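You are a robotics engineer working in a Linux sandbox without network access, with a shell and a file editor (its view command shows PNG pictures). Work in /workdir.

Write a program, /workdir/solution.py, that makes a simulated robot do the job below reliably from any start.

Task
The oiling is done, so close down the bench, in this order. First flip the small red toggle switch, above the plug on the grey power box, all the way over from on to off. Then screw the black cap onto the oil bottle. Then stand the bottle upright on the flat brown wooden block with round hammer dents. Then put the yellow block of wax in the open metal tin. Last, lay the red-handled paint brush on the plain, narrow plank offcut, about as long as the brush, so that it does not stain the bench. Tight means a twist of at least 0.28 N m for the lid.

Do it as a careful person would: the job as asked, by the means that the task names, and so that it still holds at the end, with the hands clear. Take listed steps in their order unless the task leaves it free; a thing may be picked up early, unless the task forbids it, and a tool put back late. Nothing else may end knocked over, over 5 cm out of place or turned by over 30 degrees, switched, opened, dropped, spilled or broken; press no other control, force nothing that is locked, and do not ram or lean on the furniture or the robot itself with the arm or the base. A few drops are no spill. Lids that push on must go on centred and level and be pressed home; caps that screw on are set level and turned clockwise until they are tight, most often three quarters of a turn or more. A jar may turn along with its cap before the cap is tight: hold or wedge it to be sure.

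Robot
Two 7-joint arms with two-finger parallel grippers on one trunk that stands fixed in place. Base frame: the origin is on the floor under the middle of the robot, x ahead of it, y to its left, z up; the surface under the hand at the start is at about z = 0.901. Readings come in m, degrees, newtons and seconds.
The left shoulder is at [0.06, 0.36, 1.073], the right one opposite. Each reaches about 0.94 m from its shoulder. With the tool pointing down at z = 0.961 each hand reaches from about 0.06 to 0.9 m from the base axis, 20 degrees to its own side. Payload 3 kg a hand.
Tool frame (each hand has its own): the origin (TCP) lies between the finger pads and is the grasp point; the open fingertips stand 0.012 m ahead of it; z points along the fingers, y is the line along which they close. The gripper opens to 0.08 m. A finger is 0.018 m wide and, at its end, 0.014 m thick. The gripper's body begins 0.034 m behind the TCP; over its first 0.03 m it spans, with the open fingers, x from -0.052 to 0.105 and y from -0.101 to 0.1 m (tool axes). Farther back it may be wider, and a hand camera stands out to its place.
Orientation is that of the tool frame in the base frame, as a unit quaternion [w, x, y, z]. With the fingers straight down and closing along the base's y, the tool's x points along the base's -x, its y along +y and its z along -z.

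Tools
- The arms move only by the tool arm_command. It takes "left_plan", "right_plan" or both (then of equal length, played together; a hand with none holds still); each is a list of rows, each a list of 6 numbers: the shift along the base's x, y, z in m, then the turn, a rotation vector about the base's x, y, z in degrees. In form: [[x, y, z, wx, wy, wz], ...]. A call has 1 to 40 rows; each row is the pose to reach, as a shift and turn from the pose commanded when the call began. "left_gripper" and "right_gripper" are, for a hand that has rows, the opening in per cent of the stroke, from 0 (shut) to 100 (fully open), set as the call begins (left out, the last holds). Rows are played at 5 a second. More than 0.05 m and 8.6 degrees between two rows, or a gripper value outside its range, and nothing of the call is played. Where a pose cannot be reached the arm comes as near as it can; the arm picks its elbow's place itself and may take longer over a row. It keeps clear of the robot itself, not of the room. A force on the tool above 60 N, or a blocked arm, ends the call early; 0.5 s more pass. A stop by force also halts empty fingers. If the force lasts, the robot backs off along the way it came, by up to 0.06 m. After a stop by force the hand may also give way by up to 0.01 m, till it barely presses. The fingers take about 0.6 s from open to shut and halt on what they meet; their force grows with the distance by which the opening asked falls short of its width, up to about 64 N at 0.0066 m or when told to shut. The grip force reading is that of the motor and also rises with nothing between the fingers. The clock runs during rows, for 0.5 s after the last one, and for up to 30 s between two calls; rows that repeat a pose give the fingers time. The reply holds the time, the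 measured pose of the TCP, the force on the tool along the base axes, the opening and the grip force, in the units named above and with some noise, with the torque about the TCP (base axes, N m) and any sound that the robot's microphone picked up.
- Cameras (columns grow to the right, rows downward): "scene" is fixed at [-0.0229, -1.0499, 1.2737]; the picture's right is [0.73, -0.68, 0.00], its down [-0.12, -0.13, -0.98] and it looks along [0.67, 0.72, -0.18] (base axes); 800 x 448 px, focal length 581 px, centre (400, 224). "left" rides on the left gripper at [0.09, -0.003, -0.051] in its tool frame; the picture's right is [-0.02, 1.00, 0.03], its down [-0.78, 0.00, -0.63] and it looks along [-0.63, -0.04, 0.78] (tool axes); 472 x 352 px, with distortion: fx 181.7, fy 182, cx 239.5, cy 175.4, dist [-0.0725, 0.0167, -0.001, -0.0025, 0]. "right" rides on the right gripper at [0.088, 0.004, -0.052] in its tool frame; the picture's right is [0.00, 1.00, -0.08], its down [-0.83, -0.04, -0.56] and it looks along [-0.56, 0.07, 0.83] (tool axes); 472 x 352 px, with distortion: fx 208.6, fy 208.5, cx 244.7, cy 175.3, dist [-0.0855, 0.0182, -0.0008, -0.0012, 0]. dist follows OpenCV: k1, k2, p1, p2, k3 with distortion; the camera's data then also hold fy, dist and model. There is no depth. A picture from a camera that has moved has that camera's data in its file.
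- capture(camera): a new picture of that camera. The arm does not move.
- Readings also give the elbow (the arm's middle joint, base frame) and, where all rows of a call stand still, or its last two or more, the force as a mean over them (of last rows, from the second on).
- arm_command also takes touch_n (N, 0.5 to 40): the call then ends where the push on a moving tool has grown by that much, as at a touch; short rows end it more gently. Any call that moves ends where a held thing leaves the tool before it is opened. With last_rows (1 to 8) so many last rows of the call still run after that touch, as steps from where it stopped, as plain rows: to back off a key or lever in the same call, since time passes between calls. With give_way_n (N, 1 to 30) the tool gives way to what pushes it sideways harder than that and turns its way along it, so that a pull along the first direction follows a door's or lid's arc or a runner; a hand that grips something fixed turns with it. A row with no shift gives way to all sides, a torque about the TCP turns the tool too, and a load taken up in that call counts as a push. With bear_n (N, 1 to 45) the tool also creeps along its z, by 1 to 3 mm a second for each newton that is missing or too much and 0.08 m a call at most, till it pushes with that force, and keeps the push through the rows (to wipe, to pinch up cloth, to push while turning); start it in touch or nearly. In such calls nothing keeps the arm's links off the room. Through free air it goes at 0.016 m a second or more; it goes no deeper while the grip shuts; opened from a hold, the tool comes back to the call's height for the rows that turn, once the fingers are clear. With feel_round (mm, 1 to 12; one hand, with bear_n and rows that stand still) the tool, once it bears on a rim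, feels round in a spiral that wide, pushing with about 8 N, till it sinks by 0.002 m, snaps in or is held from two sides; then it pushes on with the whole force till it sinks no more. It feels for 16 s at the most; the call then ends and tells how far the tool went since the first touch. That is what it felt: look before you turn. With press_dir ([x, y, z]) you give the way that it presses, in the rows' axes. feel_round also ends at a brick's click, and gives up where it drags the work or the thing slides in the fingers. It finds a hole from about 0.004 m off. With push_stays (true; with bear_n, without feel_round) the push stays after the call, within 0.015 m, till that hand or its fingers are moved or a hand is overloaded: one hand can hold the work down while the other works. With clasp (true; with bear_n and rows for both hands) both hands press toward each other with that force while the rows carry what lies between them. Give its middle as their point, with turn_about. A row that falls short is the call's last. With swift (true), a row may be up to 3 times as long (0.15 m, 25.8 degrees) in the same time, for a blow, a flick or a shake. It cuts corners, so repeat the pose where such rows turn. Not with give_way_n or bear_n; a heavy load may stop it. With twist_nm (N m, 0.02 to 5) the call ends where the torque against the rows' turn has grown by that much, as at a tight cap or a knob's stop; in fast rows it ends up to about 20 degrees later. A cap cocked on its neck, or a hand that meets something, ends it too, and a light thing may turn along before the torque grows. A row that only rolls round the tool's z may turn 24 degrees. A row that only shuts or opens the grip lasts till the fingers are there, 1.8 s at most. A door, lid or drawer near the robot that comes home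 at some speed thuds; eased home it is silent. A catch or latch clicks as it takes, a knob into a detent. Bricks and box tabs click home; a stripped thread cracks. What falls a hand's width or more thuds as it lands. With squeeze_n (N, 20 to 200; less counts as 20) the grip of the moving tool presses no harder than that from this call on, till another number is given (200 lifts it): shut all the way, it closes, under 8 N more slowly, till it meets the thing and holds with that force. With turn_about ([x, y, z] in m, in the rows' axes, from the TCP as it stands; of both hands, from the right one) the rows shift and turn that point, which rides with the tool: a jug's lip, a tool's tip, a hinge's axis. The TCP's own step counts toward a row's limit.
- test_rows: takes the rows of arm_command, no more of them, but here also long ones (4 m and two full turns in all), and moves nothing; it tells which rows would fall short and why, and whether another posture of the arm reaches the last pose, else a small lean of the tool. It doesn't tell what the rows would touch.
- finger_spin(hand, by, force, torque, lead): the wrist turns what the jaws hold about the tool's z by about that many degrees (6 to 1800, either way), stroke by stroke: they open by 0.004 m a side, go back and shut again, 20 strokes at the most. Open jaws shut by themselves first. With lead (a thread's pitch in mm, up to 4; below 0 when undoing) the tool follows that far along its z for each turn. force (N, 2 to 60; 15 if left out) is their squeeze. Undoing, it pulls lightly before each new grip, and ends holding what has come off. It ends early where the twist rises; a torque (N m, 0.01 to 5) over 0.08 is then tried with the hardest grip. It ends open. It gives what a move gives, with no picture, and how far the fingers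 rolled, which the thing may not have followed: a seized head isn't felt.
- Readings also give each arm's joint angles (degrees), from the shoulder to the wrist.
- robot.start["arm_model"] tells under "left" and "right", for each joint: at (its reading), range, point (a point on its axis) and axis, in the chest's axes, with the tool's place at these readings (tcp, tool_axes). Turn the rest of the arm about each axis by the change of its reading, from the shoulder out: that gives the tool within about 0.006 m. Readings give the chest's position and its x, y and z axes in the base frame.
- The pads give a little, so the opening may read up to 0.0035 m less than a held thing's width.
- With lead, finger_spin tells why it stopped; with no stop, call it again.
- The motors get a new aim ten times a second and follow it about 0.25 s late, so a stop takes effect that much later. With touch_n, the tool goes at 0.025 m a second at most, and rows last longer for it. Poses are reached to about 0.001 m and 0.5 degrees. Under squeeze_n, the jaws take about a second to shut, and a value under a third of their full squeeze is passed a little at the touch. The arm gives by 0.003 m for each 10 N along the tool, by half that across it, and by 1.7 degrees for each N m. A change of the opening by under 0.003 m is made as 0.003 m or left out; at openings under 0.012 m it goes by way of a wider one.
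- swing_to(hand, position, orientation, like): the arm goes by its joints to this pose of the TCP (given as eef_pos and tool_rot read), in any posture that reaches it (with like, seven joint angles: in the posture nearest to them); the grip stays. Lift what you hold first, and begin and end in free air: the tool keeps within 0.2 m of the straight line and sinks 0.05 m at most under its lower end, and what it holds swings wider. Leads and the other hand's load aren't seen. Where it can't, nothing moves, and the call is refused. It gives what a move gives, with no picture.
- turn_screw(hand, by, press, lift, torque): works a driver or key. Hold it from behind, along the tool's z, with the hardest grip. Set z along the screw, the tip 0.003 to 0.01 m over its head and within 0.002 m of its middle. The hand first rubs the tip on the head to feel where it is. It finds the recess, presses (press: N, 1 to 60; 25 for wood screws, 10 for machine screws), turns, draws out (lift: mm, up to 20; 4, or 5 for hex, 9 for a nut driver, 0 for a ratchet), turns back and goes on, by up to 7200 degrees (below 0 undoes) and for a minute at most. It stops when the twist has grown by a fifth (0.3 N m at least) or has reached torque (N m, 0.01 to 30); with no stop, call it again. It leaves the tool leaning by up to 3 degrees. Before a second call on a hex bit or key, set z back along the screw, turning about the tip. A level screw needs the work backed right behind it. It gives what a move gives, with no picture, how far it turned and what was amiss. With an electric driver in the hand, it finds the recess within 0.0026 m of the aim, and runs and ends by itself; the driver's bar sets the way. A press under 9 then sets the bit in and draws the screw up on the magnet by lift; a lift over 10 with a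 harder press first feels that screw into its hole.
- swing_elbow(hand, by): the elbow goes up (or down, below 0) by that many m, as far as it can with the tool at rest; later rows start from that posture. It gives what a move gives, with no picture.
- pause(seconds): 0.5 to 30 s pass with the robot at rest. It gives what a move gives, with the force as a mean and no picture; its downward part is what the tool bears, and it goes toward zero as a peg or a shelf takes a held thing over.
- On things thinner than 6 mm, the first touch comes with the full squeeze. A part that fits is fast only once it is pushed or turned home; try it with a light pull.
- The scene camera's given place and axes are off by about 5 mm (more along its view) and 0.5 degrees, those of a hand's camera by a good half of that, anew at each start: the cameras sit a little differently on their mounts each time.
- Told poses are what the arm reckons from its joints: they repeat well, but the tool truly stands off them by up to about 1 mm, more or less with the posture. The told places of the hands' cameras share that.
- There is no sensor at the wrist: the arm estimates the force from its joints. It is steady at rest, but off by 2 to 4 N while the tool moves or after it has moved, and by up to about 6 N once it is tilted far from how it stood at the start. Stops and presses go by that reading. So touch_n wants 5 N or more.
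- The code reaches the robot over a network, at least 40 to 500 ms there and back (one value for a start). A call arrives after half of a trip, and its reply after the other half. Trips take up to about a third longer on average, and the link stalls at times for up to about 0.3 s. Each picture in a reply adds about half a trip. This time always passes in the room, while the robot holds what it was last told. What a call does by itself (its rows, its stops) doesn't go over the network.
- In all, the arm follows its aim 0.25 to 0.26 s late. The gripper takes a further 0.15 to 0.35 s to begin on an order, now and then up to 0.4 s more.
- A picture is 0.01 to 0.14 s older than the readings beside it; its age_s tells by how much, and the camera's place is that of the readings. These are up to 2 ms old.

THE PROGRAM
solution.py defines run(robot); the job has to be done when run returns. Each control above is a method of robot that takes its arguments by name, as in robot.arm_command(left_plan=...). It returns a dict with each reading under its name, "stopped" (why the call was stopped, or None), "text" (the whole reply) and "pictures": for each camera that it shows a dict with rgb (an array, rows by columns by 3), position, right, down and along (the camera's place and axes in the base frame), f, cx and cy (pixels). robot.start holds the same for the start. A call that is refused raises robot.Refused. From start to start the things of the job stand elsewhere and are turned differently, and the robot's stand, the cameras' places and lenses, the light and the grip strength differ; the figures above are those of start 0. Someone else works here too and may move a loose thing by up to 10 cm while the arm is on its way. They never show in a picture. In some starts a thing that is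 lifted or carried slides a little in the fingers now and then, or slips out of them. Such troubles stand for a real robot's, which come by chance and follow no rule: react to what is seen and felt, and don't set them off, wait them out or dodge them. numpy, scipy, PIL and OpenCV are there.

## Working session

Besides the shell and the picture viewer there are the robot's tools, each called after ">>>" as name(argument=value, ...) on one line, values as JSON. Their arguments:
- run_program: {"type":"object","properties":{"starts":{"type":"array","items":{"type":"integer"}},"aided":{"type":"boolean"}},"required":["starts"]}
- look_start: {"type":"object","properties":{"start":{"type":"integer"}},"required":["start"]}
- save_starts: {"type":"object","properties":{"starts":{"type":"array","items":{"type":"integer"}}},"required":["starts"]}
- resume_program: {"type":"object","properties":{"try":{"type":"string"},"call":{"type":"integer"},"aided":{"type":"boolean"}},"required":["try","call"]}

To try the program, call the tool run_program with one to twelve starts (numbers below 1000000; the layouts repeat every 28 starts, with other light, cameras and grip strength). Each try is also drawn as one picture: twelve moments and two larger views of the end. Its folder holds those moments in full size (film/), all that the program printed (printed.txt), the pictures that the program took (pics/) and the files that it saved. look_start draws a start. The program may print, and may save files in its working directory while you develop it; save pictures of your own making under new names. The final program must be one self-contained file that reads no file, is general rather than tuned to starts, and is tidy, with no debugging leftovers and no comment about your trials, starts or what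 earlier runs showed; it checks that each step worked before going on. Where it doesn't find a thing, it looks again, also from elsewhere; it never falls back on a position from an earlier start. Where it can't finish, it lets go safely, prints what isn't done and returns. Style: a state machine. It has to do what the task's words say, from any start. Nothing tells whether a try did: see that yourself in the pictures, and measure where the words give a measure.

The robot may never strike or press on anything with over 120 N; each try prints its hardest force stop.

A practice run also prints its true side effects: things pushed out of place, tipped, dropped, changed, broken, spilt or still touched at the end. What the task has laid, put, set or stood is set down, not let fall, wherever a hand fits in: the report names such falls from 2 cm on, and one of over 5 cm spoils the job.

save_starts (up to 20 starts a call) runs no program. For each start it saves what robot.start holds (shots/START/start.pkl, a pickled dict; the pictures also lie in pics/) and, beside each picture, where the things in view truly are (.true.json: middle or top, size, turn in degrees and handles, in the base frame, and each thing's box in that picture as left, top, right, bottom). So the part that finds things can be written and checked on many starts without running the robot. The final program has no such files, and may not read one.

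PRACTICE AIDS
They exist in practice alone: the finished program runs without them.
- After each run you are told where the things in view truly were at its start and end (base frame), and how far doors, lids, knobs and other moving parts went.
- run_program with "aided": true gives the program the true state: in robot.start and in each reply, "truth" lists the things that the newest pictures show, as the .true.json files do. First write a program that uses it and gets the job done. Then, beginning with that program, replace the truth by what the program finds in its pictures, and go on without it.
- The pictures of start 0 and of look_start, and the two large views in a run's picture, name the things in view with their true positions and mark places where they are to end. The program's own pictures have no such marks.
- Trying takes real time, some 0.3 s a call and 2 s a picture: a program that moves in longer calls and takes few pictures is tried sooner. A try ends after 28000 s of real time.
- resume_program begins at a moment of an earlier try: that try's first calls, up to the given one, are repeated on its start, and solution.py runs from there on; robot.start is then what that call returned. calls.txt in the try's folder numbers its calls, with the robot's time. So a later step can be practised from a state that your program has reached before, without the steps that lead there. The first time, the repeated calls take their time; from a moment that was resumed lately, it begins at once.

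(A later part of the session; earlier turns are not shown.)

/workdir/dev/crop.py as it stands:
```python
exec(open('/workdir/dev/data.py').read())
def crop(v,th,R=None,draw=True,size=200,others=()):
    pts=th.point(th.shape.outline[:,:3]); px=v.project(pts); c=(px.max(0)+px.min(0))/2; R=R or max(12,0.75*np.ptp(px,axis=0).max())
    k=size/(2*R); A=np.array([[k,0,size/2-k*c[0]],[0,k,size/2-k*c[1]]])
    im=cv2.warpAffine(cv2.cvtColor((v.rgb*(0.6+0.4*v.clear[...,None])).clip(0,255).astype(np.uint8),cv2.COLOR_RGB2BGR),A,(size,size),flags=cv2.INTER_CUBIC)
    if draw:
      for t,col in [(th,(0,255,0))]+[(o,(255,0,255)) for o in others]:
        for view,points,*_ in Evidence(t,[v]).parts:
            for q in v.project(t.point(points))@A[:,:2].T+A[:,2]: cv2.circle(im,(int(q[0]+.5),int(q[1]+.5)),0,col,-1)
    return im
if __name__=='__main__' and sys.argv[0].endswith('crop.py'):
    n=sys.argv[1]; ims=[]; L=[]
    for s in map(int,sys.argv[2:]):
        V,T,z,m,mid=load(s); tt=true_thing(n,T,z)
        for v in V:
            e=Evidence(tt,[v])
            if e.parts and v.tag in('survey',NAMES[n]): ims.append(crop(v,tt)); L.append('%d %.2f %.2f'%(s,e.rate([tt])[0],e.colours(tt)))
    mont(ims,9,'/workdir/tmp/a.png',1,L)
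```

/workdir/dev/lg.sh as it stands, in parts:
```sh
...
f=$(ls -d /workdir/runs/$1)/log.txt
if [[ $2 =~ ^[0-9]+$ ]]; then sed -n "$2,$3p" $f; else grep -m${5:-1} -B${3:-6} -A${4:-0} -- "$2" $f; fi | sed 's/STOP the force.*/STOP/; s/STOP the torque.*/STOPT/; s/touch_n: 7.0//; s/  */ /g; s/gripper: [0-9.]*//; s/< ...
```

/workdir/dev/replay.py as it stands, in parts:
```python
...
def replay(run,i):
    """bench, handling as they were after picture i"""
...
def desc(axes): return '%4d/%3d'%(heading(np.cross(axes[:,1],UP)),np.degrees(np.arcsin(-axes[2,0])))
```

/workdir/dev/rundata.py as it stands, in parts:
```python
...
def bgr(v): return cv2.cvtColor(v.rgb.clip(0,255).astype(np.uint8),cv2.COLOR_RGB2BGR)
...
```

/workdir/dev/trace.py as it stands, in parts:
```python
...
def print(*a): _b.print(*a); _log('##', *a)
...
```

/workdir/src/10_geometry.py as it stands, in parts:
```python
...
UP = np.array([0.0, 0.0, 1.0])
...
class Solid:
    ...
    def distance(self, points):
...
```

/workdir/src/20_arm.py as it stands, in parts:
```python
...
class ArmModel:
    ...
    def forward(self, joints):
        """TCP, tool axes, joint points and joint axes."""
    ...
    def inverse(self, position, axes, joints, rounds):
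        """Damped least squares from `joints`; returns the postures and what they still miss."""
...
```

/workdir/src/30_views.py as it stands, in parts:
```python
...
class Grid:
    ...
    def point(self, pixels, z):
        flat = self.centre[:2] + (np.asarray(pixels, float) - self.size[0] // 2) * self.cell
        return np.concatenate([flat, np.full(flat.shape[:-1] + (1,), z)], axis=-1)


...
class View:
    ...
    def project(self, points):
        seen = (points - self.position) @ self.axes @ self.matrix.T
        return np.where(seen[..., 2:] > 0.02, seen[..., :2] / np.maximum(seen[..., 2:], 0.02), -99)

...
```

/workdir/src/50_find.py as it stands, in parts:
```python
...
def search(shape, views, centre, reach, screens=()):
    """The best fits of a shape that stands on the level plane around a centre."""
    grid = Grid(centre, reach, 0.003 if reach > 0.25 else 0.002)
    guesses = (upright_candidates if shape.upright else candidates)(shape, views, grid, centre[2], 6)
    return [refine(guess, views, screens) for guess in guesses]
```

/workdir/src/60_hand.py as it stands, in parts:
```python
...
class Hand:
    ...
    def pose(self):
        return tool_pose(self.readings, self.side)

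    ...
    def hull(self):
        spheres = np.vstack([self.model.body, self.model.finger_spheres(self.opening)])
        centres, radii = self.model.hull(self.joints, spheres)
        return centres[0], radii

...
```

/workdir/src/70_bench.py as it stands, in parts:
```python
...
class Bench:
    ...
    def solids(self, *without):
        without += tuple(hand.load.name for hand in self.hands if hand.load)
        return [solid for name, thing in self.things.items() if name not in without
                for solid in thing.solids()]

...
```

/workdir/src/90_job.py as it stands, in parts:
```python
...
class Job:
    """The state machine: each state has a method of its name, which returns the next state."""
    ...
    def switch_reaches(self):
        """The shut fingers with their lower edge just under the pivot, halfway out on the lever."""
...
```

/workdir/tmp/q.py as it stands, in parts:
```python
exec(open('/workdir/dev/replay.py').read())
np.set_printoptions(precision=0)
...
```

```bash
cd /workdir && cat src/30_views.py dev/trace.py dev/replay.py dev/rundata.py
```

```text
# ---------------------------------------------------------------------------------- pictures

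NOMINAL_BENCH = 0.901


@dataclass
class Grid:
    """A square raster on a level plane: columns run along x, rows along y."""
    centre: np.ndarray
    reach: float
    cell: float

    @property
    def size(self):
        return (2 * int(self.reach / self.cell) + 1,) * 2

    def point(self, pixels, z):
        flat = self.centre[:2] + (np.asarray(pixels, float) - self.size[0] // 2) * self.cell
        return np.concatenate([flat, np.full(flat.shape[:-1] + (1,), z)], axis=-1)


def ramp(values, low, high):
    return np.clip((values - low) / (high - low), 0, 1)


def edge_field(tone):
    """Steps and thin dark lines, whatever their contrast, as vectors of the doubled angle."""
    dx, dy = (cv2.Sobel(tone, -1, i, 1 - i, scale=1 / 8) for i in (1, 0))
    mix = np.full((1, 3), 1 / 3)
    xx, xy, yy, grey = (cv2.transform(image, mix) for image in (dx * dx, dx * dy, dy * dy, tone))
    contrast = cv2.dilate(xx + yy, np.ones((3, 3))) + 0.1 ** 2
    hxx, hxy, hyy = (cv2.Sobel(grey, -1, i, 2 - i, scale=1 / 4) for i in (2, 1, 0))
    valley = (hxx + hyy > 0) / np.sqrt((hxx - hyy) ** 2 + 4 * hxy ** 2 + 4 * (xx + yy) + 0.25 ** 2)
    return cv2.merge([(xx - yy) / contrast, 2 * xy / contrast,
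                      (hxx - hyy) * valley, 2 * hxy * valley])


def colour_masks(rgb):
    red, green, blue = cv2.split(cv2.GaussianBlur(rgb, (0, 0), 0.7))
    total = red + green + blue + 25
    return {"red": ramp((red - green - np.maximum(green - blue, 0)) / total, 0.08, 0.22),
            "yellow": ramp((green - blue - 0.5 * np.abs(red - green)) / total, 0.07, 0.135),
            "green": ramp((green - np.maximum(red, blue)) / total, 0.0, 0.04),
            "grey": ramp((red - blue) / total, 0.13, 0.06),
            "wood": ramp((red - blue) / total, 0.02, 0.07),
            "dark": ramp(total, 230, 130)}


class View:
    """A hand camera's picture, free of lens distortion, with the robot's own parts masked.

    `mount` is the shift and turn by which the camera sits off its told place; all views of
    one camera share it.
    """
    SIZE = (520, 380)

    def __init__(self, picture, mount, spheres, radii):
        self.mount = mount
        self.told_position = np.array(picture["position"])
        self.told_axes = np.array([picture[key] for key in ("right", "down", "along")]).T
        self.focal = picture["f"]
        lens = np.array([[self.focal, 0, picture["cx"]], [0, picture["fy"], picture["cy"]], [0, 0, 1]])
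        self.matrix = np.array([[self.focal, 0, self.SIZE[0] / 2],
                                [0, self.focal, self.SIZE[1] / 2], [0, 0, 1]])
        maps = cv2.initUndistortRectifyMap(lens, np.array(picture["dist"]), None, self.matrix,
                                           self.SIZE, cv2.CV_32FC1)
        raw = np.asarray(picture["rgb"], np.float32)
        self.rgb = cv2.remap(raw, *maps, cv2.INTER_CUBIC, borderMode=cv2.BORDER_REPLICATE).clip(0)
        self.tone = cv2.GaussianBlur(np.sqrt(self.rgb + 8), (0, 0), 0.7)
        self.field, self.colours = edge_field(self.tone), colour_masks(self.rgb)
        self.clear = cv2.remap(np.ones(raw.shape[:2], np.float32), *maps, cv2.INTER_NEAREST)
        self.apply_mount()
        self._mask(spheres, radii)

    def apply_mount(self):
        self.position = self.told_position + self.told_axes @ self.mount[:3]
        self.axes = self.told_axes @ rot(self.mount[3:])

    def _mask(self, spheres, radii):
        pixels = np.stack(np.meshgrid(*(np.arange(0, n, 4) + 1.5 for n in self.SIZE)), axis=-1)
        offsets, radii = spheres - self.position, radii + 0.002
        outside = norm(offsets) > radii + 0.03
        edge = np.sqrt(1 - (radii[outside] / norm(offsets[outside])) ** 2)
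        free = (unit(self.rays(pixels)) @ unit(offsets[outside]).T < edge).all(axis=-1)
        self.clear *= cv2.resize(free.astype(np.float32), self.SIZE, interpolation=cv2.INTER_NEAREST)

    def hide(self, thing):
        """Mask what lies behind a thing, slice by slice along its length."""
        points = thing.outline[np.argsort(thing.shape.outline[:, 0])]
        pixels = self.project(points[(points - self.position) @ self.axes[:, 2] > 0.02]).astype(np.int32)
        step = len(points) // 8
        for first in range(0, len(pixels), step):
            cv2.fillConvexPoly(self.clear, cv2.convexHull(pixels[first:first + 2 * step]), 0)

    def shows(self, points):
        return self.sample(self.clear, self.project(points)) > 0.99

    def project(self, points):
        seen = (points - self.position) @ self.axes @ self.matrix.T
        return np.where(seen[..., 2:] > 0.02, seen[..., :2] / np.maximum(seen[..., 2:], 0.02), -99)

    def rays(self, pixels):
        flat = (pixels - self.matrix[:2, 2]) / self.focal
        return flat @ self.axes[:, :2].T + self.axes[:, 2]

    def on_plane(self, pixels, z):
        rays = self.rays(pixels)
        return self.position + rays * (z - self.position[2]) / np.minimum(rays[..., 2:], -1e-3)

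    @staticmethod
    def sample(image, pixels):
        spots = pixels.reshape(-1, pixels.shape[-2], 2).astype(np.float32)
        return cv2.remap(image, spots, None, cv2.INTER_LINEAR).reshape(pixels.shape[:-1]
                                                                       + image.shape[2:])

    def from_above(self, image, grid, z):
        """The image as it would be laid out on the level plane at height z."""
        plane = np.column_stack([[grid.cell, 0, 0], [0, grid.cell, 0],
                                 grid.point([0, 0], z) - self.position])
        return cv2.warpPerspective(image, self.matrix @ self.axes.T @ plane, grid.size,
                                   flags=cv2.INTER_LINEAR | cv2.WARP_INVERSE_MAP)

    def clear_from_above(self, grid, z):
        """Where that plane is seen unmasked and not at too flat an angle."""
        columns, rows = np.meshgrid(*(np.arange(n, dtype=np.float32) - n / 2 for n in self.SIZE))
        down = -(columns * self.axes[2, 0] + rows * self.axes[2, 1] + self.focal * self.axes[2, 2])
        steep = down > 0.4 * np.sqrt(columns ** 2 + rows ** 2 + self.focal ** 2)
        return cv2.erode(self.from_above(self.clear * steep, grid, z), np.ones((5, 5)))


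def matched_spots(views, grid):
    """Corners that two views both show near the bench top: view, pixel, other view, pixel."""
    half, slack = 7, 9
    flats = [view.from_above(view.tone.mean(axis=2), grid, NOMINAL_BENCH) for view in views]
    masks = [cv2.erode(view.clear_from_above(grid, NOMINAL_BENCH), np.ones((21, 21))) > 0.9
             for view in views]
    border = half + slack
    pairs = []
    for i, flat in enumerate(flats):
        inner = np.zeros(flat.shape, np.uint8)
        inner[border:-border, border:-border] = masks[i][border:-border, border:-border]
        corners = cv2.goodFeaturesToTrack(flat, 350, 0.001, 8, mask=inner, blockSize=7)
        for x, y in [] if corners is None else corners[:, 0].astype(int):
            patch = flat[y - half:y + half + 1, x - half:x + half + 1]
            for j in (j for j in range(len(views)) if j != i and masks[j][y, x]):
                window = flats[j][y - border:y + border + 1, x - border:x + border + 1]
                fit = cv2.matchTemplate(window, patch, cv2.TM_CCOEFF_NORMED)
                _, best, _, (u, v) = cv2.minMaxLoc(fit)
                if best < 0.88 or min(u, v) == 0 or max(u, v) == 2 * slack:
                    continue
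                near = fit[v - 1:v + 2, u - 1:u + 2].astype(float)
                slope = np.array([near[1, 2] - near[1, 0], near[2, 1] - near[0, 1]]) / 2
                skew = (near[0, 2] + near[2, 0] - near[0, 0] - near[2, 2]) / 4
                bend = np.array([[2 * best - near[1, 0] - near[1, 2], skew],
                                 [skew, 2 * best - near[0, 1] - near[2, 1]]])
                if np.linalg.eigvalsh(bend)[0] > max(0.015, 1 - best):
                    there = np.array([x + u, y + v]) - slack + np.linalg.solve(bend, slope)
                    pairs.append((i, views[i].project(grid.point([x, y], NOMINAL_BENCH)),
                                  j, views[j].project(grid.point(there, NOMINAL_BENCH))))
    return pairs


def calibrate(views, mounts, grid):
    """Set the cameras' mounts so that the views agree; returns the height of the bench top."""
    pairs = matched_spots(views, grid)
    if len(pairs) < 30:
        raise Setback("the pictures show too little of the bench")
    first, first_pixels, second, second_pixels = map(np.array, zip(*pairs))
    owners, pixels = np.r_[first, second], np.r_[first_pixels, second_pixels]
    spread = np.r_[np.tile([0.003] * 3 + [0.3] * 3, len(mounts)), 0.01]

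    def misfits(values, softness):
        for k, mount in enumerate(mounts):
            mount[:] = (values * spread)[6 * k:6 * k + 6]
        spots, slants = np.zeros((2, len(owners), 2))
        for i, view in enumerate(views):
            view.apply_mount()
            points = view.on_plane(pixels[owners == i], NOMINAL_BENCH + values[-1] * spread[-1])
            spots[owners == i] = points[:, :2]
            slants[owners == i] = (points - view.position)[:, :2] / (view.position - points)[:, 2:]
        apart, parallax = np.subtract(*np.split(spots, 2)), unit(np.subtract(*np.split(slants, 2)))
        sideways = (apart[:, 0] * parallax[:, 1] - apart[:, 1] * parallax[:, 0]) / softness
        upward = (apart * parallax).sum(axis=1) / softness
        errors = np.r_[sideways, upward]
        return np.r_[errors / np.sqrt(1 + errors ** 2), values * 0.0007 / softness]

    values = np.zeros(len(spread))
    for softness in (0.006, 0.003, 0.0015):
        values = least_squares(misfits, values, args=(softness,), max_nfev=25).x
    misfits(values, 1)
    return NOMINAL_BENCH + values[-1] * spread[-1]




# ======== dev tracing (not part of the final file)
import pickle as _pickle, sys as _sys, time as _time, traceback as _tb, builtins as _b
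_plain_run = run; np.set_printoptions(suppress=True)
class _Proxy:
    def __init__(s, robot):
        s._r = robot; s.start = robot.start; s.Refused = robot.Refused; s.n = 0; s.rd = dict(robot.start); s.T = {}; s.pics = []
    def __getattr__(s, name):
        f = getattr(s._r, name)
        def call(**a):
            fr = _sys._getframe(1); st = []
            while fr:
                if fr.f_code.co_name not in ('call','command','play','run','<module>','<listcomp>','w','_w') and fr.f_globals is globals(): st.append(fr.f_code.co_name)
                fr = fr.f_back
            r = f(**a); s.n += 1
            for t in r.get('truth', []):
                o = s.T.get(t['name'])
                if t['name'] not in ('wood chip','oak peg'): s.T[t['name']] = t
            if name == 'capture':
                p = dict(r['pictures'][a['camera']]); p.update(cam=a['camera'], tag='survey' if 'survey' in st else '<'.join(st), truth=dict(s.T), n=s.n, readings={k: v for k, v in s.rd.items() if k not in ('pictures','truth','text')}); s.pics.append(p)
                if 'sweep' not in st: _log('%d snap#%d %s %s' % (s.n, len(s.pics)-1, a['camera'][0], '<'.join(st[1:])))
                return r
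            s.rd.update(r)
            if 'sweep' in st and not r['stopped']: return r
            for h in ('left','right'):
                if h+'_plan' in a or a.get('hand') == h or name == 'pause':
                    o = {k: round(v, 2) if isinstance(v, float) else v for k, v in a.items() if not k.endswith('_plan') and k not in ('position','orientation','like','hand','seconds')}
                    g = s.rd; F = lambda v, d: ','.join('%.*f' % (d, x) for x in v)
                    _log('%d t%.0f %s %s n%d p%s o%.1f F%s Mz%.2f q%s %s %s %s' % (s.n, g['t'], h[0], '<'.join(st[:3]), len(a.get(h+'_plan', [])), F(np.array(g[h+'_eef_pos'])*1e3, 1), 1e3*g[h+'_opening'], F(g[h+'_ft_force'], 0), g[h+'_moment'][2], F(g[h+'_joint angles'], 0) if 'go' in st else '', str(o)[1:-1].replace("'", '').replace(h+'_', ''), 'STOP '+r['stopped'].split('): ')[-1][:48] if r['stopped'] else '', 'HEARD %s' % r['heard'] if r.get('heard') else ''))
            return r
        return call
def _log(*a): _b.print(*a, file=_logf); _logf.flush()
def print(*a): _b.print(*a); _log('##', *a)
_TN = {'cap':'lid','bottle':'linseed oil bottle','tin':'open tin','brush':'paint brush','wax':'beeswax block','block':'striking block','offcut':'wood offcut'}
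def _d(t): return '%s yaw%.0f s%.2f' % (np.round(t.position*1e3, 1), t.yaw, t.score)
def _after(cls, name, g):
    f = getattr(cls, name); static = isinstance(cls.__dict__[name], staticmethod)
    def _w(*a, **k):
        r = f(*a, **k); g(r, *a); return r
    setattr(cls, name, staticmethod(_w) if static else _w)
def run(robot):
    global _logf, _P
    _logf = open('log.txt', 'w'); _P = P = _Proxy(robot); keep = []
    tru = lambda n: (lambda t: ' true %s yaw%s' % (np.round(np.array(t['centre'])*1e3, 1), t.get('yaw')) if t else '')(P.T.get(_TN.get(n)))
    def state(b): keep.append(dict(pic=len(P.pics)-1, height=b.height, mounts={h.side: h.mount.copy() for h in b.hands}, things={n: (t.position, t.axes, t.scale) for n, t in b.things.items()}, held={h.load.name: (h.held.position, h.held.axes) for h in b.hands if h.load}))
    _after(Bench, 'locate', lambda r, b, n, *a: (state(b), _log('   locate', n, r, _d(b.things[n]), tru(n))))
    _after(Bench, 'survey', lambda r, b, *a: (state(b), _log('   survey z %.4f' % b.height, '; '.join(n+' '+_d(t) for n, t in b.things.items()))))
    def yel(r, b, views):
        if 'wax' in b.handled and 'tin' in b.things:
            mouth = b.things['tin'].point(np.vstack([ring(r, TIN_HEIGHT) for r in (0.012, 0.022, 0.03)]))
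            _log('   yellow', r, np.round([np.mean(v.sample(v.colours['yellow']*v.clear, v.project(mouth))) for v in views], 2))
    _after(Bench, 'wax_in_tin', yel); _after(Hand, 'go', lambda r, h, way, *a: r or print('fell short', h.side, len(way), np.round(way[-1][1][-1][0]-h.pose[0], 3), h.joints))
    _after(Handling, 'follow_slide', lambda r, *a: _log('   grasp', np.round(a[-2].load.grasp.position*1e3, 1), np.round(rotvec(a[-2].load.grasp.axes @ FINGERS_DOWN), 1), 'held', _d(a[-2].held), tru(a[-2].load.name)))
    global refine
    _rf = refine
    def refine(g, *a, **k):
        r = _rf(g, *a, **k); who = _sys._getframe(1).f_code.co_name
        if who not in ('<genexpr>', 'search', 'locate'): _log('   refine', who, _d(r))
        return r
    try: _plain_run(P)
    except Exception: print(_tb.format_exc())
    _log('END', [(n, P.T[n]['tilt'], P.T[n]['foot_top_z']) for n in ('beeswax block', 'open tin', 'lid', 'linseed oil bottle') if n in P.T])
    _log('cpu %.0f' % _time.process_time())
    for p in P.pics: p['rgb'] = cv2.imencode('.png', np.asarray(p['rgb']))[1]
    _pickle.dump(P.pics, open('pics.pkl', 'wb')); _pickle.dump(keep, open('states.pkl', 'wb'))
exec(open('/workdir/dev/rundata.py').read())
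class FakeRobot:
    def __init__(s,st): s.start=st
def replay(run,i):
    """bench, handling as they were after picture i"""
    V,K,m=load_run(run); d=glob.glob('/workdir/runs/'+run)[0]; P=pickle.load(open(d+'/pics.pkl','rb'))
    st=dict(P[0]['readings']); st['pictures']={p['cam']:p for p in P[:2]}
    rb=FakeRobot(st); rd=dict(P[i]['readings']); H=[Hand(rb,rd,x) for x in('left','right')]; H[0].other,H[1].other=H[1],H[0]
    B=Bench(rb,H); k=[k for k in K if k['pic']<=i][-1]; B.height=k['height']
    sh=lambda n: CAPPED_BOTTLE if n=='bottle' and 'cap' not in k['things'] else SHAPES[n]
    B.things={n:Thing(sh(n),*t) for n,t in k['things'].items()}
    for n,t in k['held'].items():
        h=H[P[i]['cam']=='right']; h.load=Load(n,B.things[n],Grasp(0,0,h.opening).between(Thing(sh(n),*t),h.pose))
    return B,Handling(B),V
import re
def before(run,pat):
    """state at the last picture before a log pattern, with the joints and pose of the last move"""
    L=open('/workdir/runs/'+run+'/log.txt').read(); L=L[:L.index(pat)]; i=int(re.findall(r'snap#(\d+)',L)[-1])
    B,W,V=replay(run,i); return B,W,V,B.hands[V[i].cam=='right'],i
def desc(axes): return '%4d/%3d'%(heading(np.cross(axes[:,1],UP)),np.degrees(np.arcsin(-axes[2,0])))
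exec(open('/workdir/dev/crop.py').read())
def load_run(d):
    d=glob.glob('/workdir/runs/'+d)[0] if not d.startswith('/') else d
    P=pickle.load(open(d+'/pics.pkl','rb')); K=pickle.load(open(d+'/states.pkl','rb'))
    for p in P: p['rgb']=cv2.imdecode(p['rgb'],1)
    st=dict(P[0]['readings']); st['pictures']={p['cam']:p for p in P[:2]}
    M={h:ArmModel(st,h) for h in('left','right')}; mounts={h:K[-1]['mounts'][h].copy() if K else np.zeros(6) for h in M}
    V=[]
    for p in P:
        r=p['readings']; C=[M[h].hull(np.array(r[h+'_joint angles']),np.vstack([M[h].body,M[h].finger_spheres(r[h+'_opening'])])) for h in M]
        v=View(p,mounts[p['cam']],np.vstack([c[0][0] for c in C]),np.concatenate([c[1] for c in C])); v.tag=p['tag']; v.truth=p['truth']; v.cam=p['cam']; v.readings=r; V.append(v)
        v.pose=np.array(r[v.cam+'_eef_pos']),Rotation.from_quat(r[v.cam+'_tool_rot'],scalar_first=True).as_matrix()
    return V,K,mounts
def bgr(v): return cv2.cvtColor(v.rgb.clip(0,255).astype(np.uint8),cv2.COLOR_RGB2BGR)
def overlay(v,things,k=2,gamma=1):
    im=cv2.resize(bgr(v),None,fx=k,fy=k,interpolation=cv2.INTER_CUBIC); im=(255*(im/255.)**gamma).astype(np.uint8)
    for t in things:
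        for view,points,*_ in Evidence(t,[v]).parts:
            for q in (v.project(t.point(points))+0.5)*k: cv2.circle(im,(int(q[0]),int(q[1])),1,(0,255,0),-1)
    return im
if sys.argv[0].endswith('rundata.py'):
    ims=[];L=[]
    for a in sys.argv[1:]:
        d,ii=a.split(':'); V,K,m=load_run(d)
        for i in map(int,ii.split(',')):
            i%=len(V); k=[k for k in K if k['pic']<=i][-1] if K and K[0]['pic']<=i else None; T=[]
            if k:
                sh=lambda n: CAPPED_BOTTLE if n=='bottle' and 'cap' not in k['things'] else SHAPES[n]
                T=[Thing(sh(n),*t) for n,t in {**k['things'],**k['held']}.items() if n not in('beam','charger')]
            ims.append(overlay(V[i],T)); L.append(a.split(':')[0]+' #%d'%i)
    c=2 if len(ims)<=4 else 3 if len(ims)<=9 else 4
    mont(ims,c,'/workdir/tmp/a.png',1.75/c,L)
```

```bash
cd /workdir && for s in 2 23 4 13; do echo == $s; grep -n -E "switch_off|locate power|##" runs/016_start$s/log.txt | grep -v "go<travel" | head -24 | sed 's/STOP the force/STOP/; s/touch_n: 7.0//; s/  */ /g; s/gripper: [0-9.]*//' | cut -c1-190; done
```

```text
== 2
6:20 snap#12 l inspect<home_in<switch_off
7: locate power box True [979. 224.5 894.2] yaw3 s0.20 
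9:22 t33 l feel<switch_off n21 p957.3,223.8,1136.9 o0.0 F-1,0,-0 Mz-0.11 q STOP on the tool changed by as much as was 
10:23 t34 l move<shift<switch_off n1 p950.4,223.0,1136.0 o0.0 F0,-0,-0 Mz0.01 q 
11:24 t38 l move<switch_off n16 p950.9,222.6,1123.2 o0.0 F3,0,2 Mz-0.07 q touch_n: 16 STOP on the tool changed by as much as was 
12:25 t39 l move<switch_off n3 p906.8,222.5,1124.8 o0.0 F-1,0,1 Mz-0.13 q 
13:26 t40 l move<switch_off n1 p907.0,220.5,1135.6 o0.0 F-1,0,1 Mz-0.11 q 
14:27 snap#13 l switch_off
15: refine switch_off [978.8 224.5 894.2] yaw2 s0.00
16: refine switch_off [979. 224.3 894.2] yaw4 s0.17
17:## SWITCH_OFF: the switch is still on
24:48 snap#26 l inspect<home_in<switch_off
25: locate power box True [979.1 224.4 894.2] yaw3 s0.20 
27:50 t76 l feel<switch_off n21 p957.4,224.0,1137.0 o0.0 F-2,-1,1 Mz0.01 q STOP on the tool changed by as much as was 
28:51 t77 l move<shift<switch_off n1 p950.7,223.5,1137.1 o0.0 F-0,1,0 Mz-0.12 q 
29:52 t82 l move<switch_off n17 p949.1,222.5,1105.0 o3.8 F-2,1,1 Mz-0.09 q touch_n: 28 STOP on the tool passed its limit at 65 N ( HEARD click
30:53 t83 l move<switch_off n3 p907.0,222.5,1106.5 o0.0 F-0,0,0 Mz0.03 q 
31:54 t84 l move<switch_off n1 p908.4,220.6,1135.9 o0.0 F-1,0,2 Mz-0.02 q 
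32:55 snap#27 l switch_off
33: refine switch_off [978.9 224.4 894.2] yaw4 s0.19
34: refine switch_off [978.8 224.5 894.2] yaw2 s0.06
166:## All done.
== 23
6:20 snap#12 r inspect<home_in<switch_off
7: locate power box True [ 810.7 -654.5 901.9] yaw-47 s0.30 
9:22 t29 r feel<switch_off n21 p796.7,-640.7,1144.8 o0.0 F-2,1,-2 Mz-0.18 q STOP on the tool changed by as much as was 
10:23 t29 r move<shift<switch_off n1 p792.5,-636.0,1144.4 o0.0 F-0,-1,-1 Mz0.00 q 
11:24 t33 r move<switch_off n17 p792.7,-635.7,1130.0 o0.0 F0,-2,1 Mz-0.24 q touch_n: 16 STOP on the tool changed by as much as was 
12:25 t34 r move<switch_off n4 p760.8,-601.7,1130.5 o0.0 F0,-1,-3 Mz-0.02 q 
13:26 t35 r move<switch_off n1 p762.5,-603.0,1144.4 o0.0 F0,-0,-3 Mz0.03 q 
14:27 snap#13 r switch_off
15: refine switch_off [ 808.9 -652.4 901.9] yaw-49 s0.00
16: refine switch_off [ 810.8 -651.4 901.9] yaw-49 s0.48
17:## SWITCH_OFF: the switch is still on
24:48 snap#26 r inspect<home_in<switch_off
25: locate power box True [ 814.3 -653.8 901.9] yaw-49 s0.34 
27:50 t68 r feel<switch_off n21 p800.4,-637.9,1145.3 o0.0 F-1,-1,-2 Mz0.19 q STOP on the tool changed by as much as was 
28:51 t68 r move<shift<switch_off n1 p796.0,-632.6,1144.2 o0.0 F1,-1,-1 Mz0.15 q 
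29:52 t73 r move<switch_off n17 p794.8,-632.3,1112.0 o0.0 F-2,-0,1 Mz0.14 q touch_n: 28 STOP on the tool passed its limit at 60 N ( HEARD click
30:53 t74 r move<switch_off n3 p766.9,-599.8,1114.4 o0.0 F-0,-2,-1 Mz0.00 q 
31:54 t75 r move<switch_off n1 p767.4,-600.0,1143.3 o0.0 F0,-1,-2 Mz-0.16 q 
32:55 snap#27 r switch_off
33: refine switch_off [ 813.2 -653. 901.9] yaw-48 s0.38
34: refine switch_off [ 813.6 -653.2 901.9] yaw-48 s0.00
132:## All done.
== 4
6:20 snap#12 l inspect<home_in<switch_off
7: locate power box True [1001.7 202.9 897.9] yaw1 s0.36 
9:22 t31 l feel<switch_off n20 p985.1,202.8,1142.5 o0.0 F-0,2,-1 Mz-0.10 q STOP the arm was blocked; the commanded pose is now t 
10:23 t32 l move<shift<switch_off n1 p978.6,202.9,1141.8 o0.0 F-1,1,1 Mz-0.08 q 
11:24 t36 l move<switch_off n19 p978.3,202.3,1122.4 o0.0 F2,1,4 Mz-0.04 q touch_n: 16 STOP on the tool changed by as much as was 
12:25 t38 l move<switch_off n4 p925.2,202.0,1123.5 o0.0 F-0,1,2 Mz0.07 q 
13:26 t39 l move<switch_off n1 p925.5,201.7,1137.4 o0.0 F0,1,-1 Mz-0.11 q 
14:27 snap#13 l switch_off
15: refine switch_off [1001.2 202.5 897.9] yaw1 s0.35
16: refine switch_off [1001.2 202.5 897.9] yaw1 s0.38
17:## SWITCH_OFF: the switch is still on
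24:48 snap#26 l inspect<home_in<switch_off
25: locate power box True [1001.8 201.8 897.9] yaw1 s0.29 
27:50 t74 l feel<switch_off n21 p987.1,202.6,1142.2 o0.0 F-0,3,0 Mz-0.20 q STOP the arm was blocked (upper arm on something outs 
28:51 t76 l move<shift<switch_off n1 p980.7,202.4,1141.6 o0.0 F-1,0,1 Mz-0.01 q 
29:52 t80 l move<switch_off n18 p978.4,202.4,1116.4 o0.0 F-8,4,16 Mz0.03 q touch_n: 28 
30:53 t82 l move<switch_off n4 p927.3,200.5,1107.3 o0.0 F-0,2,0 Mz-0.35 q HEARD click
31:54 t83 l move<switch_off n2 p925.9,200.2,1138.9 o0.0 F0,3,0 Mz-0.50 q 
32:55 snap#27 l switch_off
33: refine switch_off [1001.1 202. 897.9] yaw2 s0.36
34: refine switch_off [1000.9 201.7 897.9] yaw3 s0.00
157:## fell short right 1 [-0.113 -0.004 0.007] [-11.7 25.7 76.6 120.6 -48.2 52.5 78.6]
159:## fell short right 1 [-0.113 -0.003 0.007] [-11.6 25.6 76.6 120.7 -48.1 52.4 78.6]
160:## LAY_BRUSH: there is no free way to the work
== 13
6:20 snap#12 r inspect<home_in<switch_off
7: locate power box True [ 718.5 -686. 903.7] yaw-54 s0.46 
9:22 t30 r feel<switch_off n20 p710.1,-674.6,1145.2 o0.0 F-1,-1,1 Mz0.10 q STOP on the tool changed by as much as was 
10:23 t31 r move<shift<switch_off n1 p706.2,-668.7,1146.1 o0.0 F0,-3,1 Mz0.32 q 
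11:24 t35 r move<switch_off n17 p706.6,-668.3,1114.5 o0.0 F-0,-2,-0 Mz0.13 q touch_n: 16 HEARD click
12:25 t36 r move<switch_off n4 p675.7,-628.2,1115.7 o0.0 F1,-2,1 Mz0.06 q 
13:26 t37 r move<switch_off n2 p676.6,-627.9,1146.9 o0.0 F2,-2,-0 Mz-0.08 q 
14:27 snap#13 r switch_off
15: refine switch_off [ 718.5 -686. 903.7] yaw-52 s0.45
16: refine switch_off [ 718.5 -686. 903.7] yaw-53 s0.00
127:## All done.
```

```bash
cd /workdir && ls runs/016_start4 runs/016_start4/film; sed -n '18,24p;48,54p' runs/016_start4/calls.txt | cut -c1-400; cat runs/016_start4/printed.txt | cut -c1-300; grep -n "blocked" runs/01[4-6]_*/log.txt | cut -c1-220
```

```text
runs/016_start4:
calls.txt
film
film.png
log.txt
pics
pics.pkl
printed.txt
solution.py
states.pkl

runs/016_start4/film:
00_0s.png
01_31s.png
02_50s.png
03_80s.png
04_110s.png
05_130s.png
06_161s.png
07_194s.png
08_247s.png
09_311s.png
10_365s.png
11_430s.png
18 22.6 s arm_command
19 25.6 s arm_command
20 25.8 s capture
21 26.8 s arm_command
22 31.2 s arm_command
23 32.0 s arm_command
24 36.3 s arm_command
48 68.4 s capture
49 69.3 s arm_command
50 74.0 s arm_command
51 75.6 s arm_command
52 80.0 s arm_command
53 81.6 s arm_command
54 82.6 s arm_command
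SWITCH_OFF: the switch is still on
fell short right 1 [-0.113 -0.004  0.007] [-11.7  25.7  76.6 120.6 -48.2  52.5  78.6]
fell short right 1 [-0.113 -0.003  0.007] [-11.6  25.6  76.6 120.7 -48.1  52.4  78.6]
LAY_BRUSH: there is no free way to the work
fell short right 1 [-0.238 -0.004  0.002] [-107.5  -19.3  156.1  107.6   -3.6   43.2   44.9]
fell short right 1 [-0.239 -0.004  0.002] [-107.7  -19.4  156.1  107.4   -3.5   43.4   44.6]
LAY_BRUSH: there is no free way to the work
fell short right 1 [-0.029  0.004  0.001] [-113.7  -27.9  161.7   88.5   20.9   75.1 -135.3]
fell short right 1 [-0.028  0.003  0.001] [-113.6  -28.   161.6   88.5   20.8   75.1 -135.6]
LAY_BRUSH: there is no free way to the work
All done.
runs/015_start4/log.txt:9:22 t32 l feel<switch_off n21 p985.0,202.2,1139.6 o0.0 F-1,1,2 Mz0.01 q touch_n: 7.0 STOP the arm was blocked (upper arm on something outs 
runs/016_start4/log.txt:9:22 t31 l feel<switch_off n20 p985.1,202.8,1142.5 o0.0 F-0,2,-1 Mz-0.10 q touch_n: 7.0 STOP the arm was blocked; the commanded pose is now t 
runs/016_start4/log.txt:27:50 t74 l feel<switch_off n21 p987.1,202.6,1142.2 o0.0 F-0,3,0 Mz-0.20 q touch_n: 7.0 STOP the arm was blocked (upper arm on something outs 
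```

```bash
cd /workdir && sed -n 1,9p runs/016_start4/log.txt | cut -c1-600; cat dev/t_plan.py; cat dev/layouts.py
```

```text
1 snap#0 l survey<survey
2 snap#1 r survey<survey
   survey z 0.8979 power box [1006.1  203.1  897.9] yaw-1 s0.37; beam [817.7 508.1 897.9] yaw92 s0.47; bottle [407.4 303.4 897.9] yaw0 s0.38; charger [797.1 277.3 897.9] yaw1 s0.37; tin [824.7 455.9 897.9] yaw0 s0.46; block [449.8 514.3 897.9] yaw118 s0.44; offcut [334.9 156.5 897.9] yaw17 s0.48; cap [544.1 243.  897.9] yaw0 s0.38; wax [645.1 215.5 897.9] yaw110 s0.33; brush [783.  149.7 897.9] yaw1 s0.38
18 t23 r go<travel<park n16 p328.6,-500.2,1300.4 o80.0 F1,1,1 Mz0.07 q10,-47,-21,122,-15,103,-8 gripper: 100.0  
19 t26 l go<travel<home_in n11 p929.2,203.3,1137.8 o0.0 F-1,2,2 Mz-0.28 q31,51,-37,73,-13,-13,41 gripper: 0.0  
20 snap#12 l inspect<home_in<switch_off
   locate power box True [1001.7  202.9  897.9] yaw1 s0.36 
21 t27 l go<travel<home_in n1 p925.5,201.5,1137.7 o0.0 F-1,-1,-0 Mz0.15 q35,52,-41,75,-10,-12,42 gripper: 0.0  
22 t31 l feel<switch_off n20 p985.1,202.8,1142.5 o0.0 F-0,2,-1 Mz-0.10 q touch_n: 7.0 STOP the arm was blocked; the commanded pose is now t 
exec(open('/workdir/dev/layouts.py').read())
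from multiprocessing import Pool
def world(s):
    st,th,z=layout(s); b=th['power box']; th['charger']=Thing(SHAPES['charger'],b.point([-0.208,0.080,0]),b.axes@rot(CY*UP))
    rb=FakeRobot(st); rd=dict(st); H=[Hand(rb,rd,x) for x in('left','right')]; H[0].other,H[1].other=H[1],H[0]
    B=Bench(rb,H); B.height=z; B.things=th; th.pop('cap',None)
    return B,Handling(B)
V,T,z,m,mid=load(1); CY=true_thing('charger',T,z).yaw-true_thing('power box',T,z).yaw; del V
def desc(axes):
    return '%4d/%3d'%(heading(-axes[:,0]),np.degrees(np.arccos(min(1,-axes[2,2]))))
def f(s):
    B,W=world(s); out='%2d'%s
    out+=' bottle d '+' '.join('%.2f'%norm((B.things['bottle'].position-h.model.shoulder)[:2]) for h in B.hands)
    B.things['bottle'].shape=CAPPED_BOTTLE
    for e in(BOTTLE,WAX,BRUSH):
        t=time.time()
        try:
            c,h,g=W.choose_grasp(e); out+=(" detour %.1f"%W.choose_grasp(W.detour(e))[0] if e in(CAP,WAX) and c>3.5 else ""); p=W.picks(h,e.thing,g)[0]; d=W.drops(h,e,g)[0]; ax=d.axes@g.axes.T; pos=d.position-ax@g.position
            out+=' | %s g%.1f p%.1f d%.1f %s'%(h.side[0],g.cost,p.cost,d.cost,desc(d.axes))
            if e is WAX: out+=' pit%3d rol%3d z%2d'%(np.degrees(np.arcsin(ax[2,0])),np.degrees(np.arcsin(ax[2,1])),1e3*(pos[2]-B.height-.004))
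        except AttributeError as x: out+=' | FAIL'
        out+=' %.0fs'%(time.time()-t)
        B.things[e.thing]=replace(e.places(B.things[e.thing],B.things[e.goal])[0][0],axes=np.eye(3))
    return out
if sys.argv[0].endswith('t_plan.py'):
    for o in Pool(2).map(f,list(map(int,sys.argv[1:])) or range(28)): print(o)
exec(open('/workdir/dev/data.py').read())
import json
class FakeRobot:
    def __init__(s,st): s.start=st
def layout(s):
    st=pickle.load(open(f'/workdir/shots/{s}/start.pkl','rb')); T={}
    for f in glob.glob(f'/workdir/shots/{s}/pics/*.true.json'):
        j=json.load(open(f)); j=j['things'] if isinstance(j,dict) else j
        for t in j: T[t['name']]=t
    z=T['linseed oil bottle']['foot_top_z'][0]
    return st,{n:true_thing(n,T,z) for n in SHAPES if NAMES[n] in T and 'power switch' in T},z
if sys.argv[0].endswith('layouts.py'):
  for s in range(40):
    st,th,z=layout(s); miss=[n for n in SHAPES if n not in th]
    if miss: print(s,miss)
```

```bash
cd /workdir && python -c "
import cv2,numpy as np
a=[cv2.imread('runs/016_start4/film/'+f) for f in ('01_31s.png','03_80s.png')]
print(a[0].shape)
cv2.imwrite('tmp/a.png',np.vstack(a))
"; cat > tmp/t.py <<'E'
exec(open('/workdir/dev/replay.py').read())
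for run in ('016_start4','016_start2','016_start23','016_start13'):
    B,W,V=replay(run,12); h=B.hands[V[12].cam=='right']
    print(run,desc(h.pose[1]),h.joints,h.model.low,h.model.high, h.readings[h.side+'_elbow'])
    c,r=h.hull(); 
    for n,t in B.things.items():
        g=np.min([s.distance(c)-r for s in t.solids()],axis=0); 
        if g.min()<0.08: print('  ',n,g.argmin()-len(g),round(g.min(),3),np.round(c[g.argmin()],3))
E
python tmp/t.py
```

```text
(400, 640, 3)
016_start4   -1/ 75 [ 30.9  51.1 -36.6  72.9 -12.8 -12.7  40.6] [-160.  -95. -160.   10. -160.  -29. -205.] [160.  95. 160. 170. 160. 175. 115.] [0.332, 0.2552, 1.22]
   power box -24 0.059 [0.9 0.2 1.1]
   charger -5 0.077 [0.7 0.2 1.1]
016_start2    2/ 55 [ 16.4  37.  -10.8  77.9 -21.8  12.5  32.2] [-160.  -95. -160.   10. -160.  -29. -205.] [160.  95. 160. 170. 160. 175. 115.] [0.3089, 0.3031, 1.2771]
   power box -24 0.061 [0.9 0.2 1.1]
016_start23  -46/ 55 [-19.6  16.2   1.6 101.  -65.9  25.7  80.4] [-160.  -95. -160.   10. -160.  -29. -205.] [160.  95. 160. 170. 160. 175. 115.] [0.218, -0.4139, 1.3531]
   power box -34 0.057 [ 0.8 -0.6  1.1]
016_start13  -51/ 55 [-23.6   4.    0.2 116.2 -72.2  24.4  87.5] [-160.  -95. -160.   10. -160.  -29. -205.] [160.  95. 160. 170. 160. 175. 115.] [0.156, -0.4009, 1.3831]
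   power box -34 0.057 [ 0.7 -0.6  1.1]
```

View /workdir/tmp/a.png

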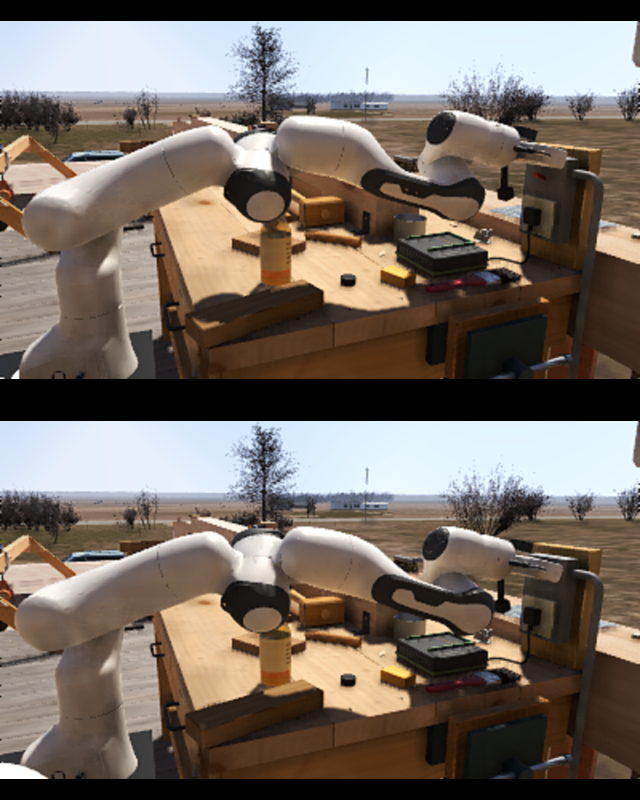

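```bash
cd /workdir && cat > tmp/t.py <<'E'
exec(open('/workdir/dev/replay.py').read())
np.set_printoptions(precision=3,suppress=True,linewidth=200)
B,W,V=replay('016_start4',12); h=B.hands[0]; m=h.model
print(V[12].truth['linseed oil bottle'])
def gaps(q):
    c,r=m.hull(q,np.zeros((0,4))); c=c[0]
    return np.min([s.distance(c)-r for s in B.things['bottle'].solids()],axis=0),c
q0=np.array([35,52,-41,75,-10,-12,42.]); ax=m.forward(q0)[1][0]
for p in ([.9255,.2015,1.1377],[.9851,.2028,1.1425],[.9783,.2023,1.1224],[.978,.202,1.107]):
    q,_=m.inverse(np.array(p),ax,q0,30); g,c=gaps(q); print(q[0].round(),g[:8],c[g.argmin()],m.forward(q)[2][0,3])
for i in (13,26,27):
    r=V[i].readings; q=np.array(r['left_joint angles']); print(i,q,r['left_elbow'],gaps(q)[0][:8])
J=Job.__new__(Job); J.bench=B; J.hands=B.hands
for r in J.switch_reaches(): 
    q,_=m.inverse(r.position,r.axes,r.posture,30)
    print(r.hand.side,desc(r.axes),round(r.cost,2),r.posture.round(),q.round(),gaps(q)[0].min().round(3))
E
python tmp/t.py
```

```text
{'name': 'linseed oil bottle', 'centre': [0.409, 0.302, 0.983], 'size': [0.064, 0.064, 0.168], 'yaw': -174.0, 'tilt': 0, 'foot_top_z': [0.899, 1.067]}
[ 34.  51. -39.  75. -11. -11.  41.] [0.188 0.175 0.116 0.116 0.134 0.146 0.131 0.127] [0.326 0.246 1.223] [0.326 0.246 1.223]
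[ 17.  67. -23.  37. -12.   5.  35.] [0.14  0.093 0.008 0.003 0.032 0.071 0.082 0.109] [0.376 0.299 1.129] [0.376 0.299 1.129]
[ 20.  64. -28.  47. -12.  -0.  38.] [0.147 0.106 0.025 0.021 0.048 0.081 0.088 0.109] [0.37  0.287 1.146] [0.37  0.287 1.146]
[ 21.  65. -30.  47. -11.  -2.  39.] [0.145 0.103 0.022 0.017 0.044 0.075 0.082 0.105] [0.37  0.285 1.141] [0.37  0.285 1.141]
13 [ 35.   51.8 -41.7  74.7  -9.6 -11.9  41.6] [0.3259, 0.241, 1.22] [0.187 0.174 0.115 0.114 0.133 0.144 0.129 0.126]
26 [ 35.1  51.8 -35.7  74.   18.5 -11.5  11.7] [0.3249, 0.233, 1.216] [0.187 0.174 0.123 0.114 0.124 0.144 0.129 0.126]
27 [ 35.1  52.  -35.8  73.6  18.5 -11.1  11.8] [0.325, 0.2331, 1.2149] [0.187 0.173 0.122 0.113 0.124 0.144 0.129 0.126]
left    1/ 75 2.26 [ 35.  52. -45.  73. -27. -11.  61.] [[ 20.  64. -30.  47. -27.  -2.  54.]] 0.021
left  -28/ 75 2.9 [   2.   44.   16.   65.   89.   11. -103.] [[  8.  60.   7.  44.  75.  15. -85.]] 0.036
left   16/ 65 3.29 [ 28.  46. -27.  66. -44.  18.  70.] [[ 18.  64. -19.  37. -35.  27.  59.]] 0.017
left  -13/ 55 3.75 [ 1. 43. 13. 68. -9. 14.  0.] [[ 4. 64. 13. 36. -9. 26. -4.]] 0.012
left  -13/ 75 3.88 [  4.  47.   4.  73. -23. -16.  18.] [[ -0.  65.  17.  48. -27.  -6.  11.]] 0.015
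```

```bash
cd /workdir && cat > tmp/t.py <<'E'
exec(open('/workdir/dev/replay.py').read())
np.set_printoptions(precision=4,suppress=True,linewidth=200)
ims=[]
for s in (2,4,8,11,13,14,21,23):
    run='016_start%d'%s
    B,W,V=replay(run,12); h=B.hands[V[12].cam=='right']; t=V[12].truth['power switch']
    if s==2: print(t)
    L=open('/workdir/runs/'+run+'/log.txt').read()
    p=np.array(re.search(r'feel<switch_off n\d+ p(\S+)',L)[1].split(','),float)/1e3
    b=B.things['power box']; ax=h.pose[1]
    up=p+ax@[-.009,0,.012]; c=np.array(t['centre'])
    print(s,desc(ax),'corner-truth',(up-c)@b.axes*1e3,'box-truth',(b.point(.2*UP)-c)@b.axes*1e3, 'handle',[(np.array(x)-c)@b.axes*1e3 for x in t.get('handles',{}).values()] if isinstance(t.get('handles'),dict) else t.get('handles'))
    if s in (2,13,21,23):
      for i in (12,27 if s in(2,23) else 13):
        v=V[i]; q=v.project(b.point([[-.01,0,.2]]))[0].astype(int); im=np.pad(bgr(v),((40,40),(40,40),(0,0)))
        ims.append(cv2.resize(im[q[1]:q[1]+80,q[0]:q[0]+80],None,fx=4,fy=4,interpolation=cv2.INTER_CUBIC))
cv2.imwrite('/workdir/tmp/a.png',np.vstack([np.hstack(ims[:4]),np.hstack(ims[4:])]))
E
python tmp/t.py
```

```text
{'name': 'power switch', 'centre': [0.961, 0.222, 1.101], 'handles': [[0.952, 0.222, 1.106]], 'moves': 'turns', 'axis': [-0.08, 1.0, 0.0], 'pivot': [0.975, 0.223, 1.095], 'now': 24.9, 'shut_open': [-25.0, 25.0]}
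2    2/ 55 corner-truth [11.3801  1.867  36.4113] box-truth [18.1283  1.6773 -6.8127] handle [[0.952, 0.222, 1.106]]
4   -1/ 75 corner-truth [ 7.0149  0.4326 42.1213] box-truth [ 9.7524  0.6821 -8.1482] handle [[0.983, 0.201, 1.11]]
8  -42/ 55 corner-truth [11.2306 -0.2235 37.3307] box-truth [12.6793 -0.4708 -6.187 ] handle [[0.786, -0.658, 1.113]]
11  -36/ 54 corner-truth [10.7683  0.7401 36.6538] box-truth [11.1796 -0.9266 -7.0852] handle [[0.804, -0.63, 1.113]]
13  -51/ 55 corner-truth [10.3093  1.5527 36.8235] box-truth [ 9.5088  1.0586 -5.276 ] handle [[0.706, -0.672, 1.113]]
14  -38/ 55 corner-truth [11.426   1.1816 38.2944] box-truth [12.7875  0.6416 -4.0962] handle [[0.844, -0.519, 1.113]]
21    2/ 54 corner-truth [10.5238 -1.654  37.5033] box-truth [13.7278 -1.8461 -6.0131] handle [[0.94, 0.236, 1.119]]
23  -46/ 55 corner-truth [10.4188 -2.8925 37.3286] box-truth [15.0119 -2.1865 -6.1101] handle [[0.796, -0.635, 1.112]]
```

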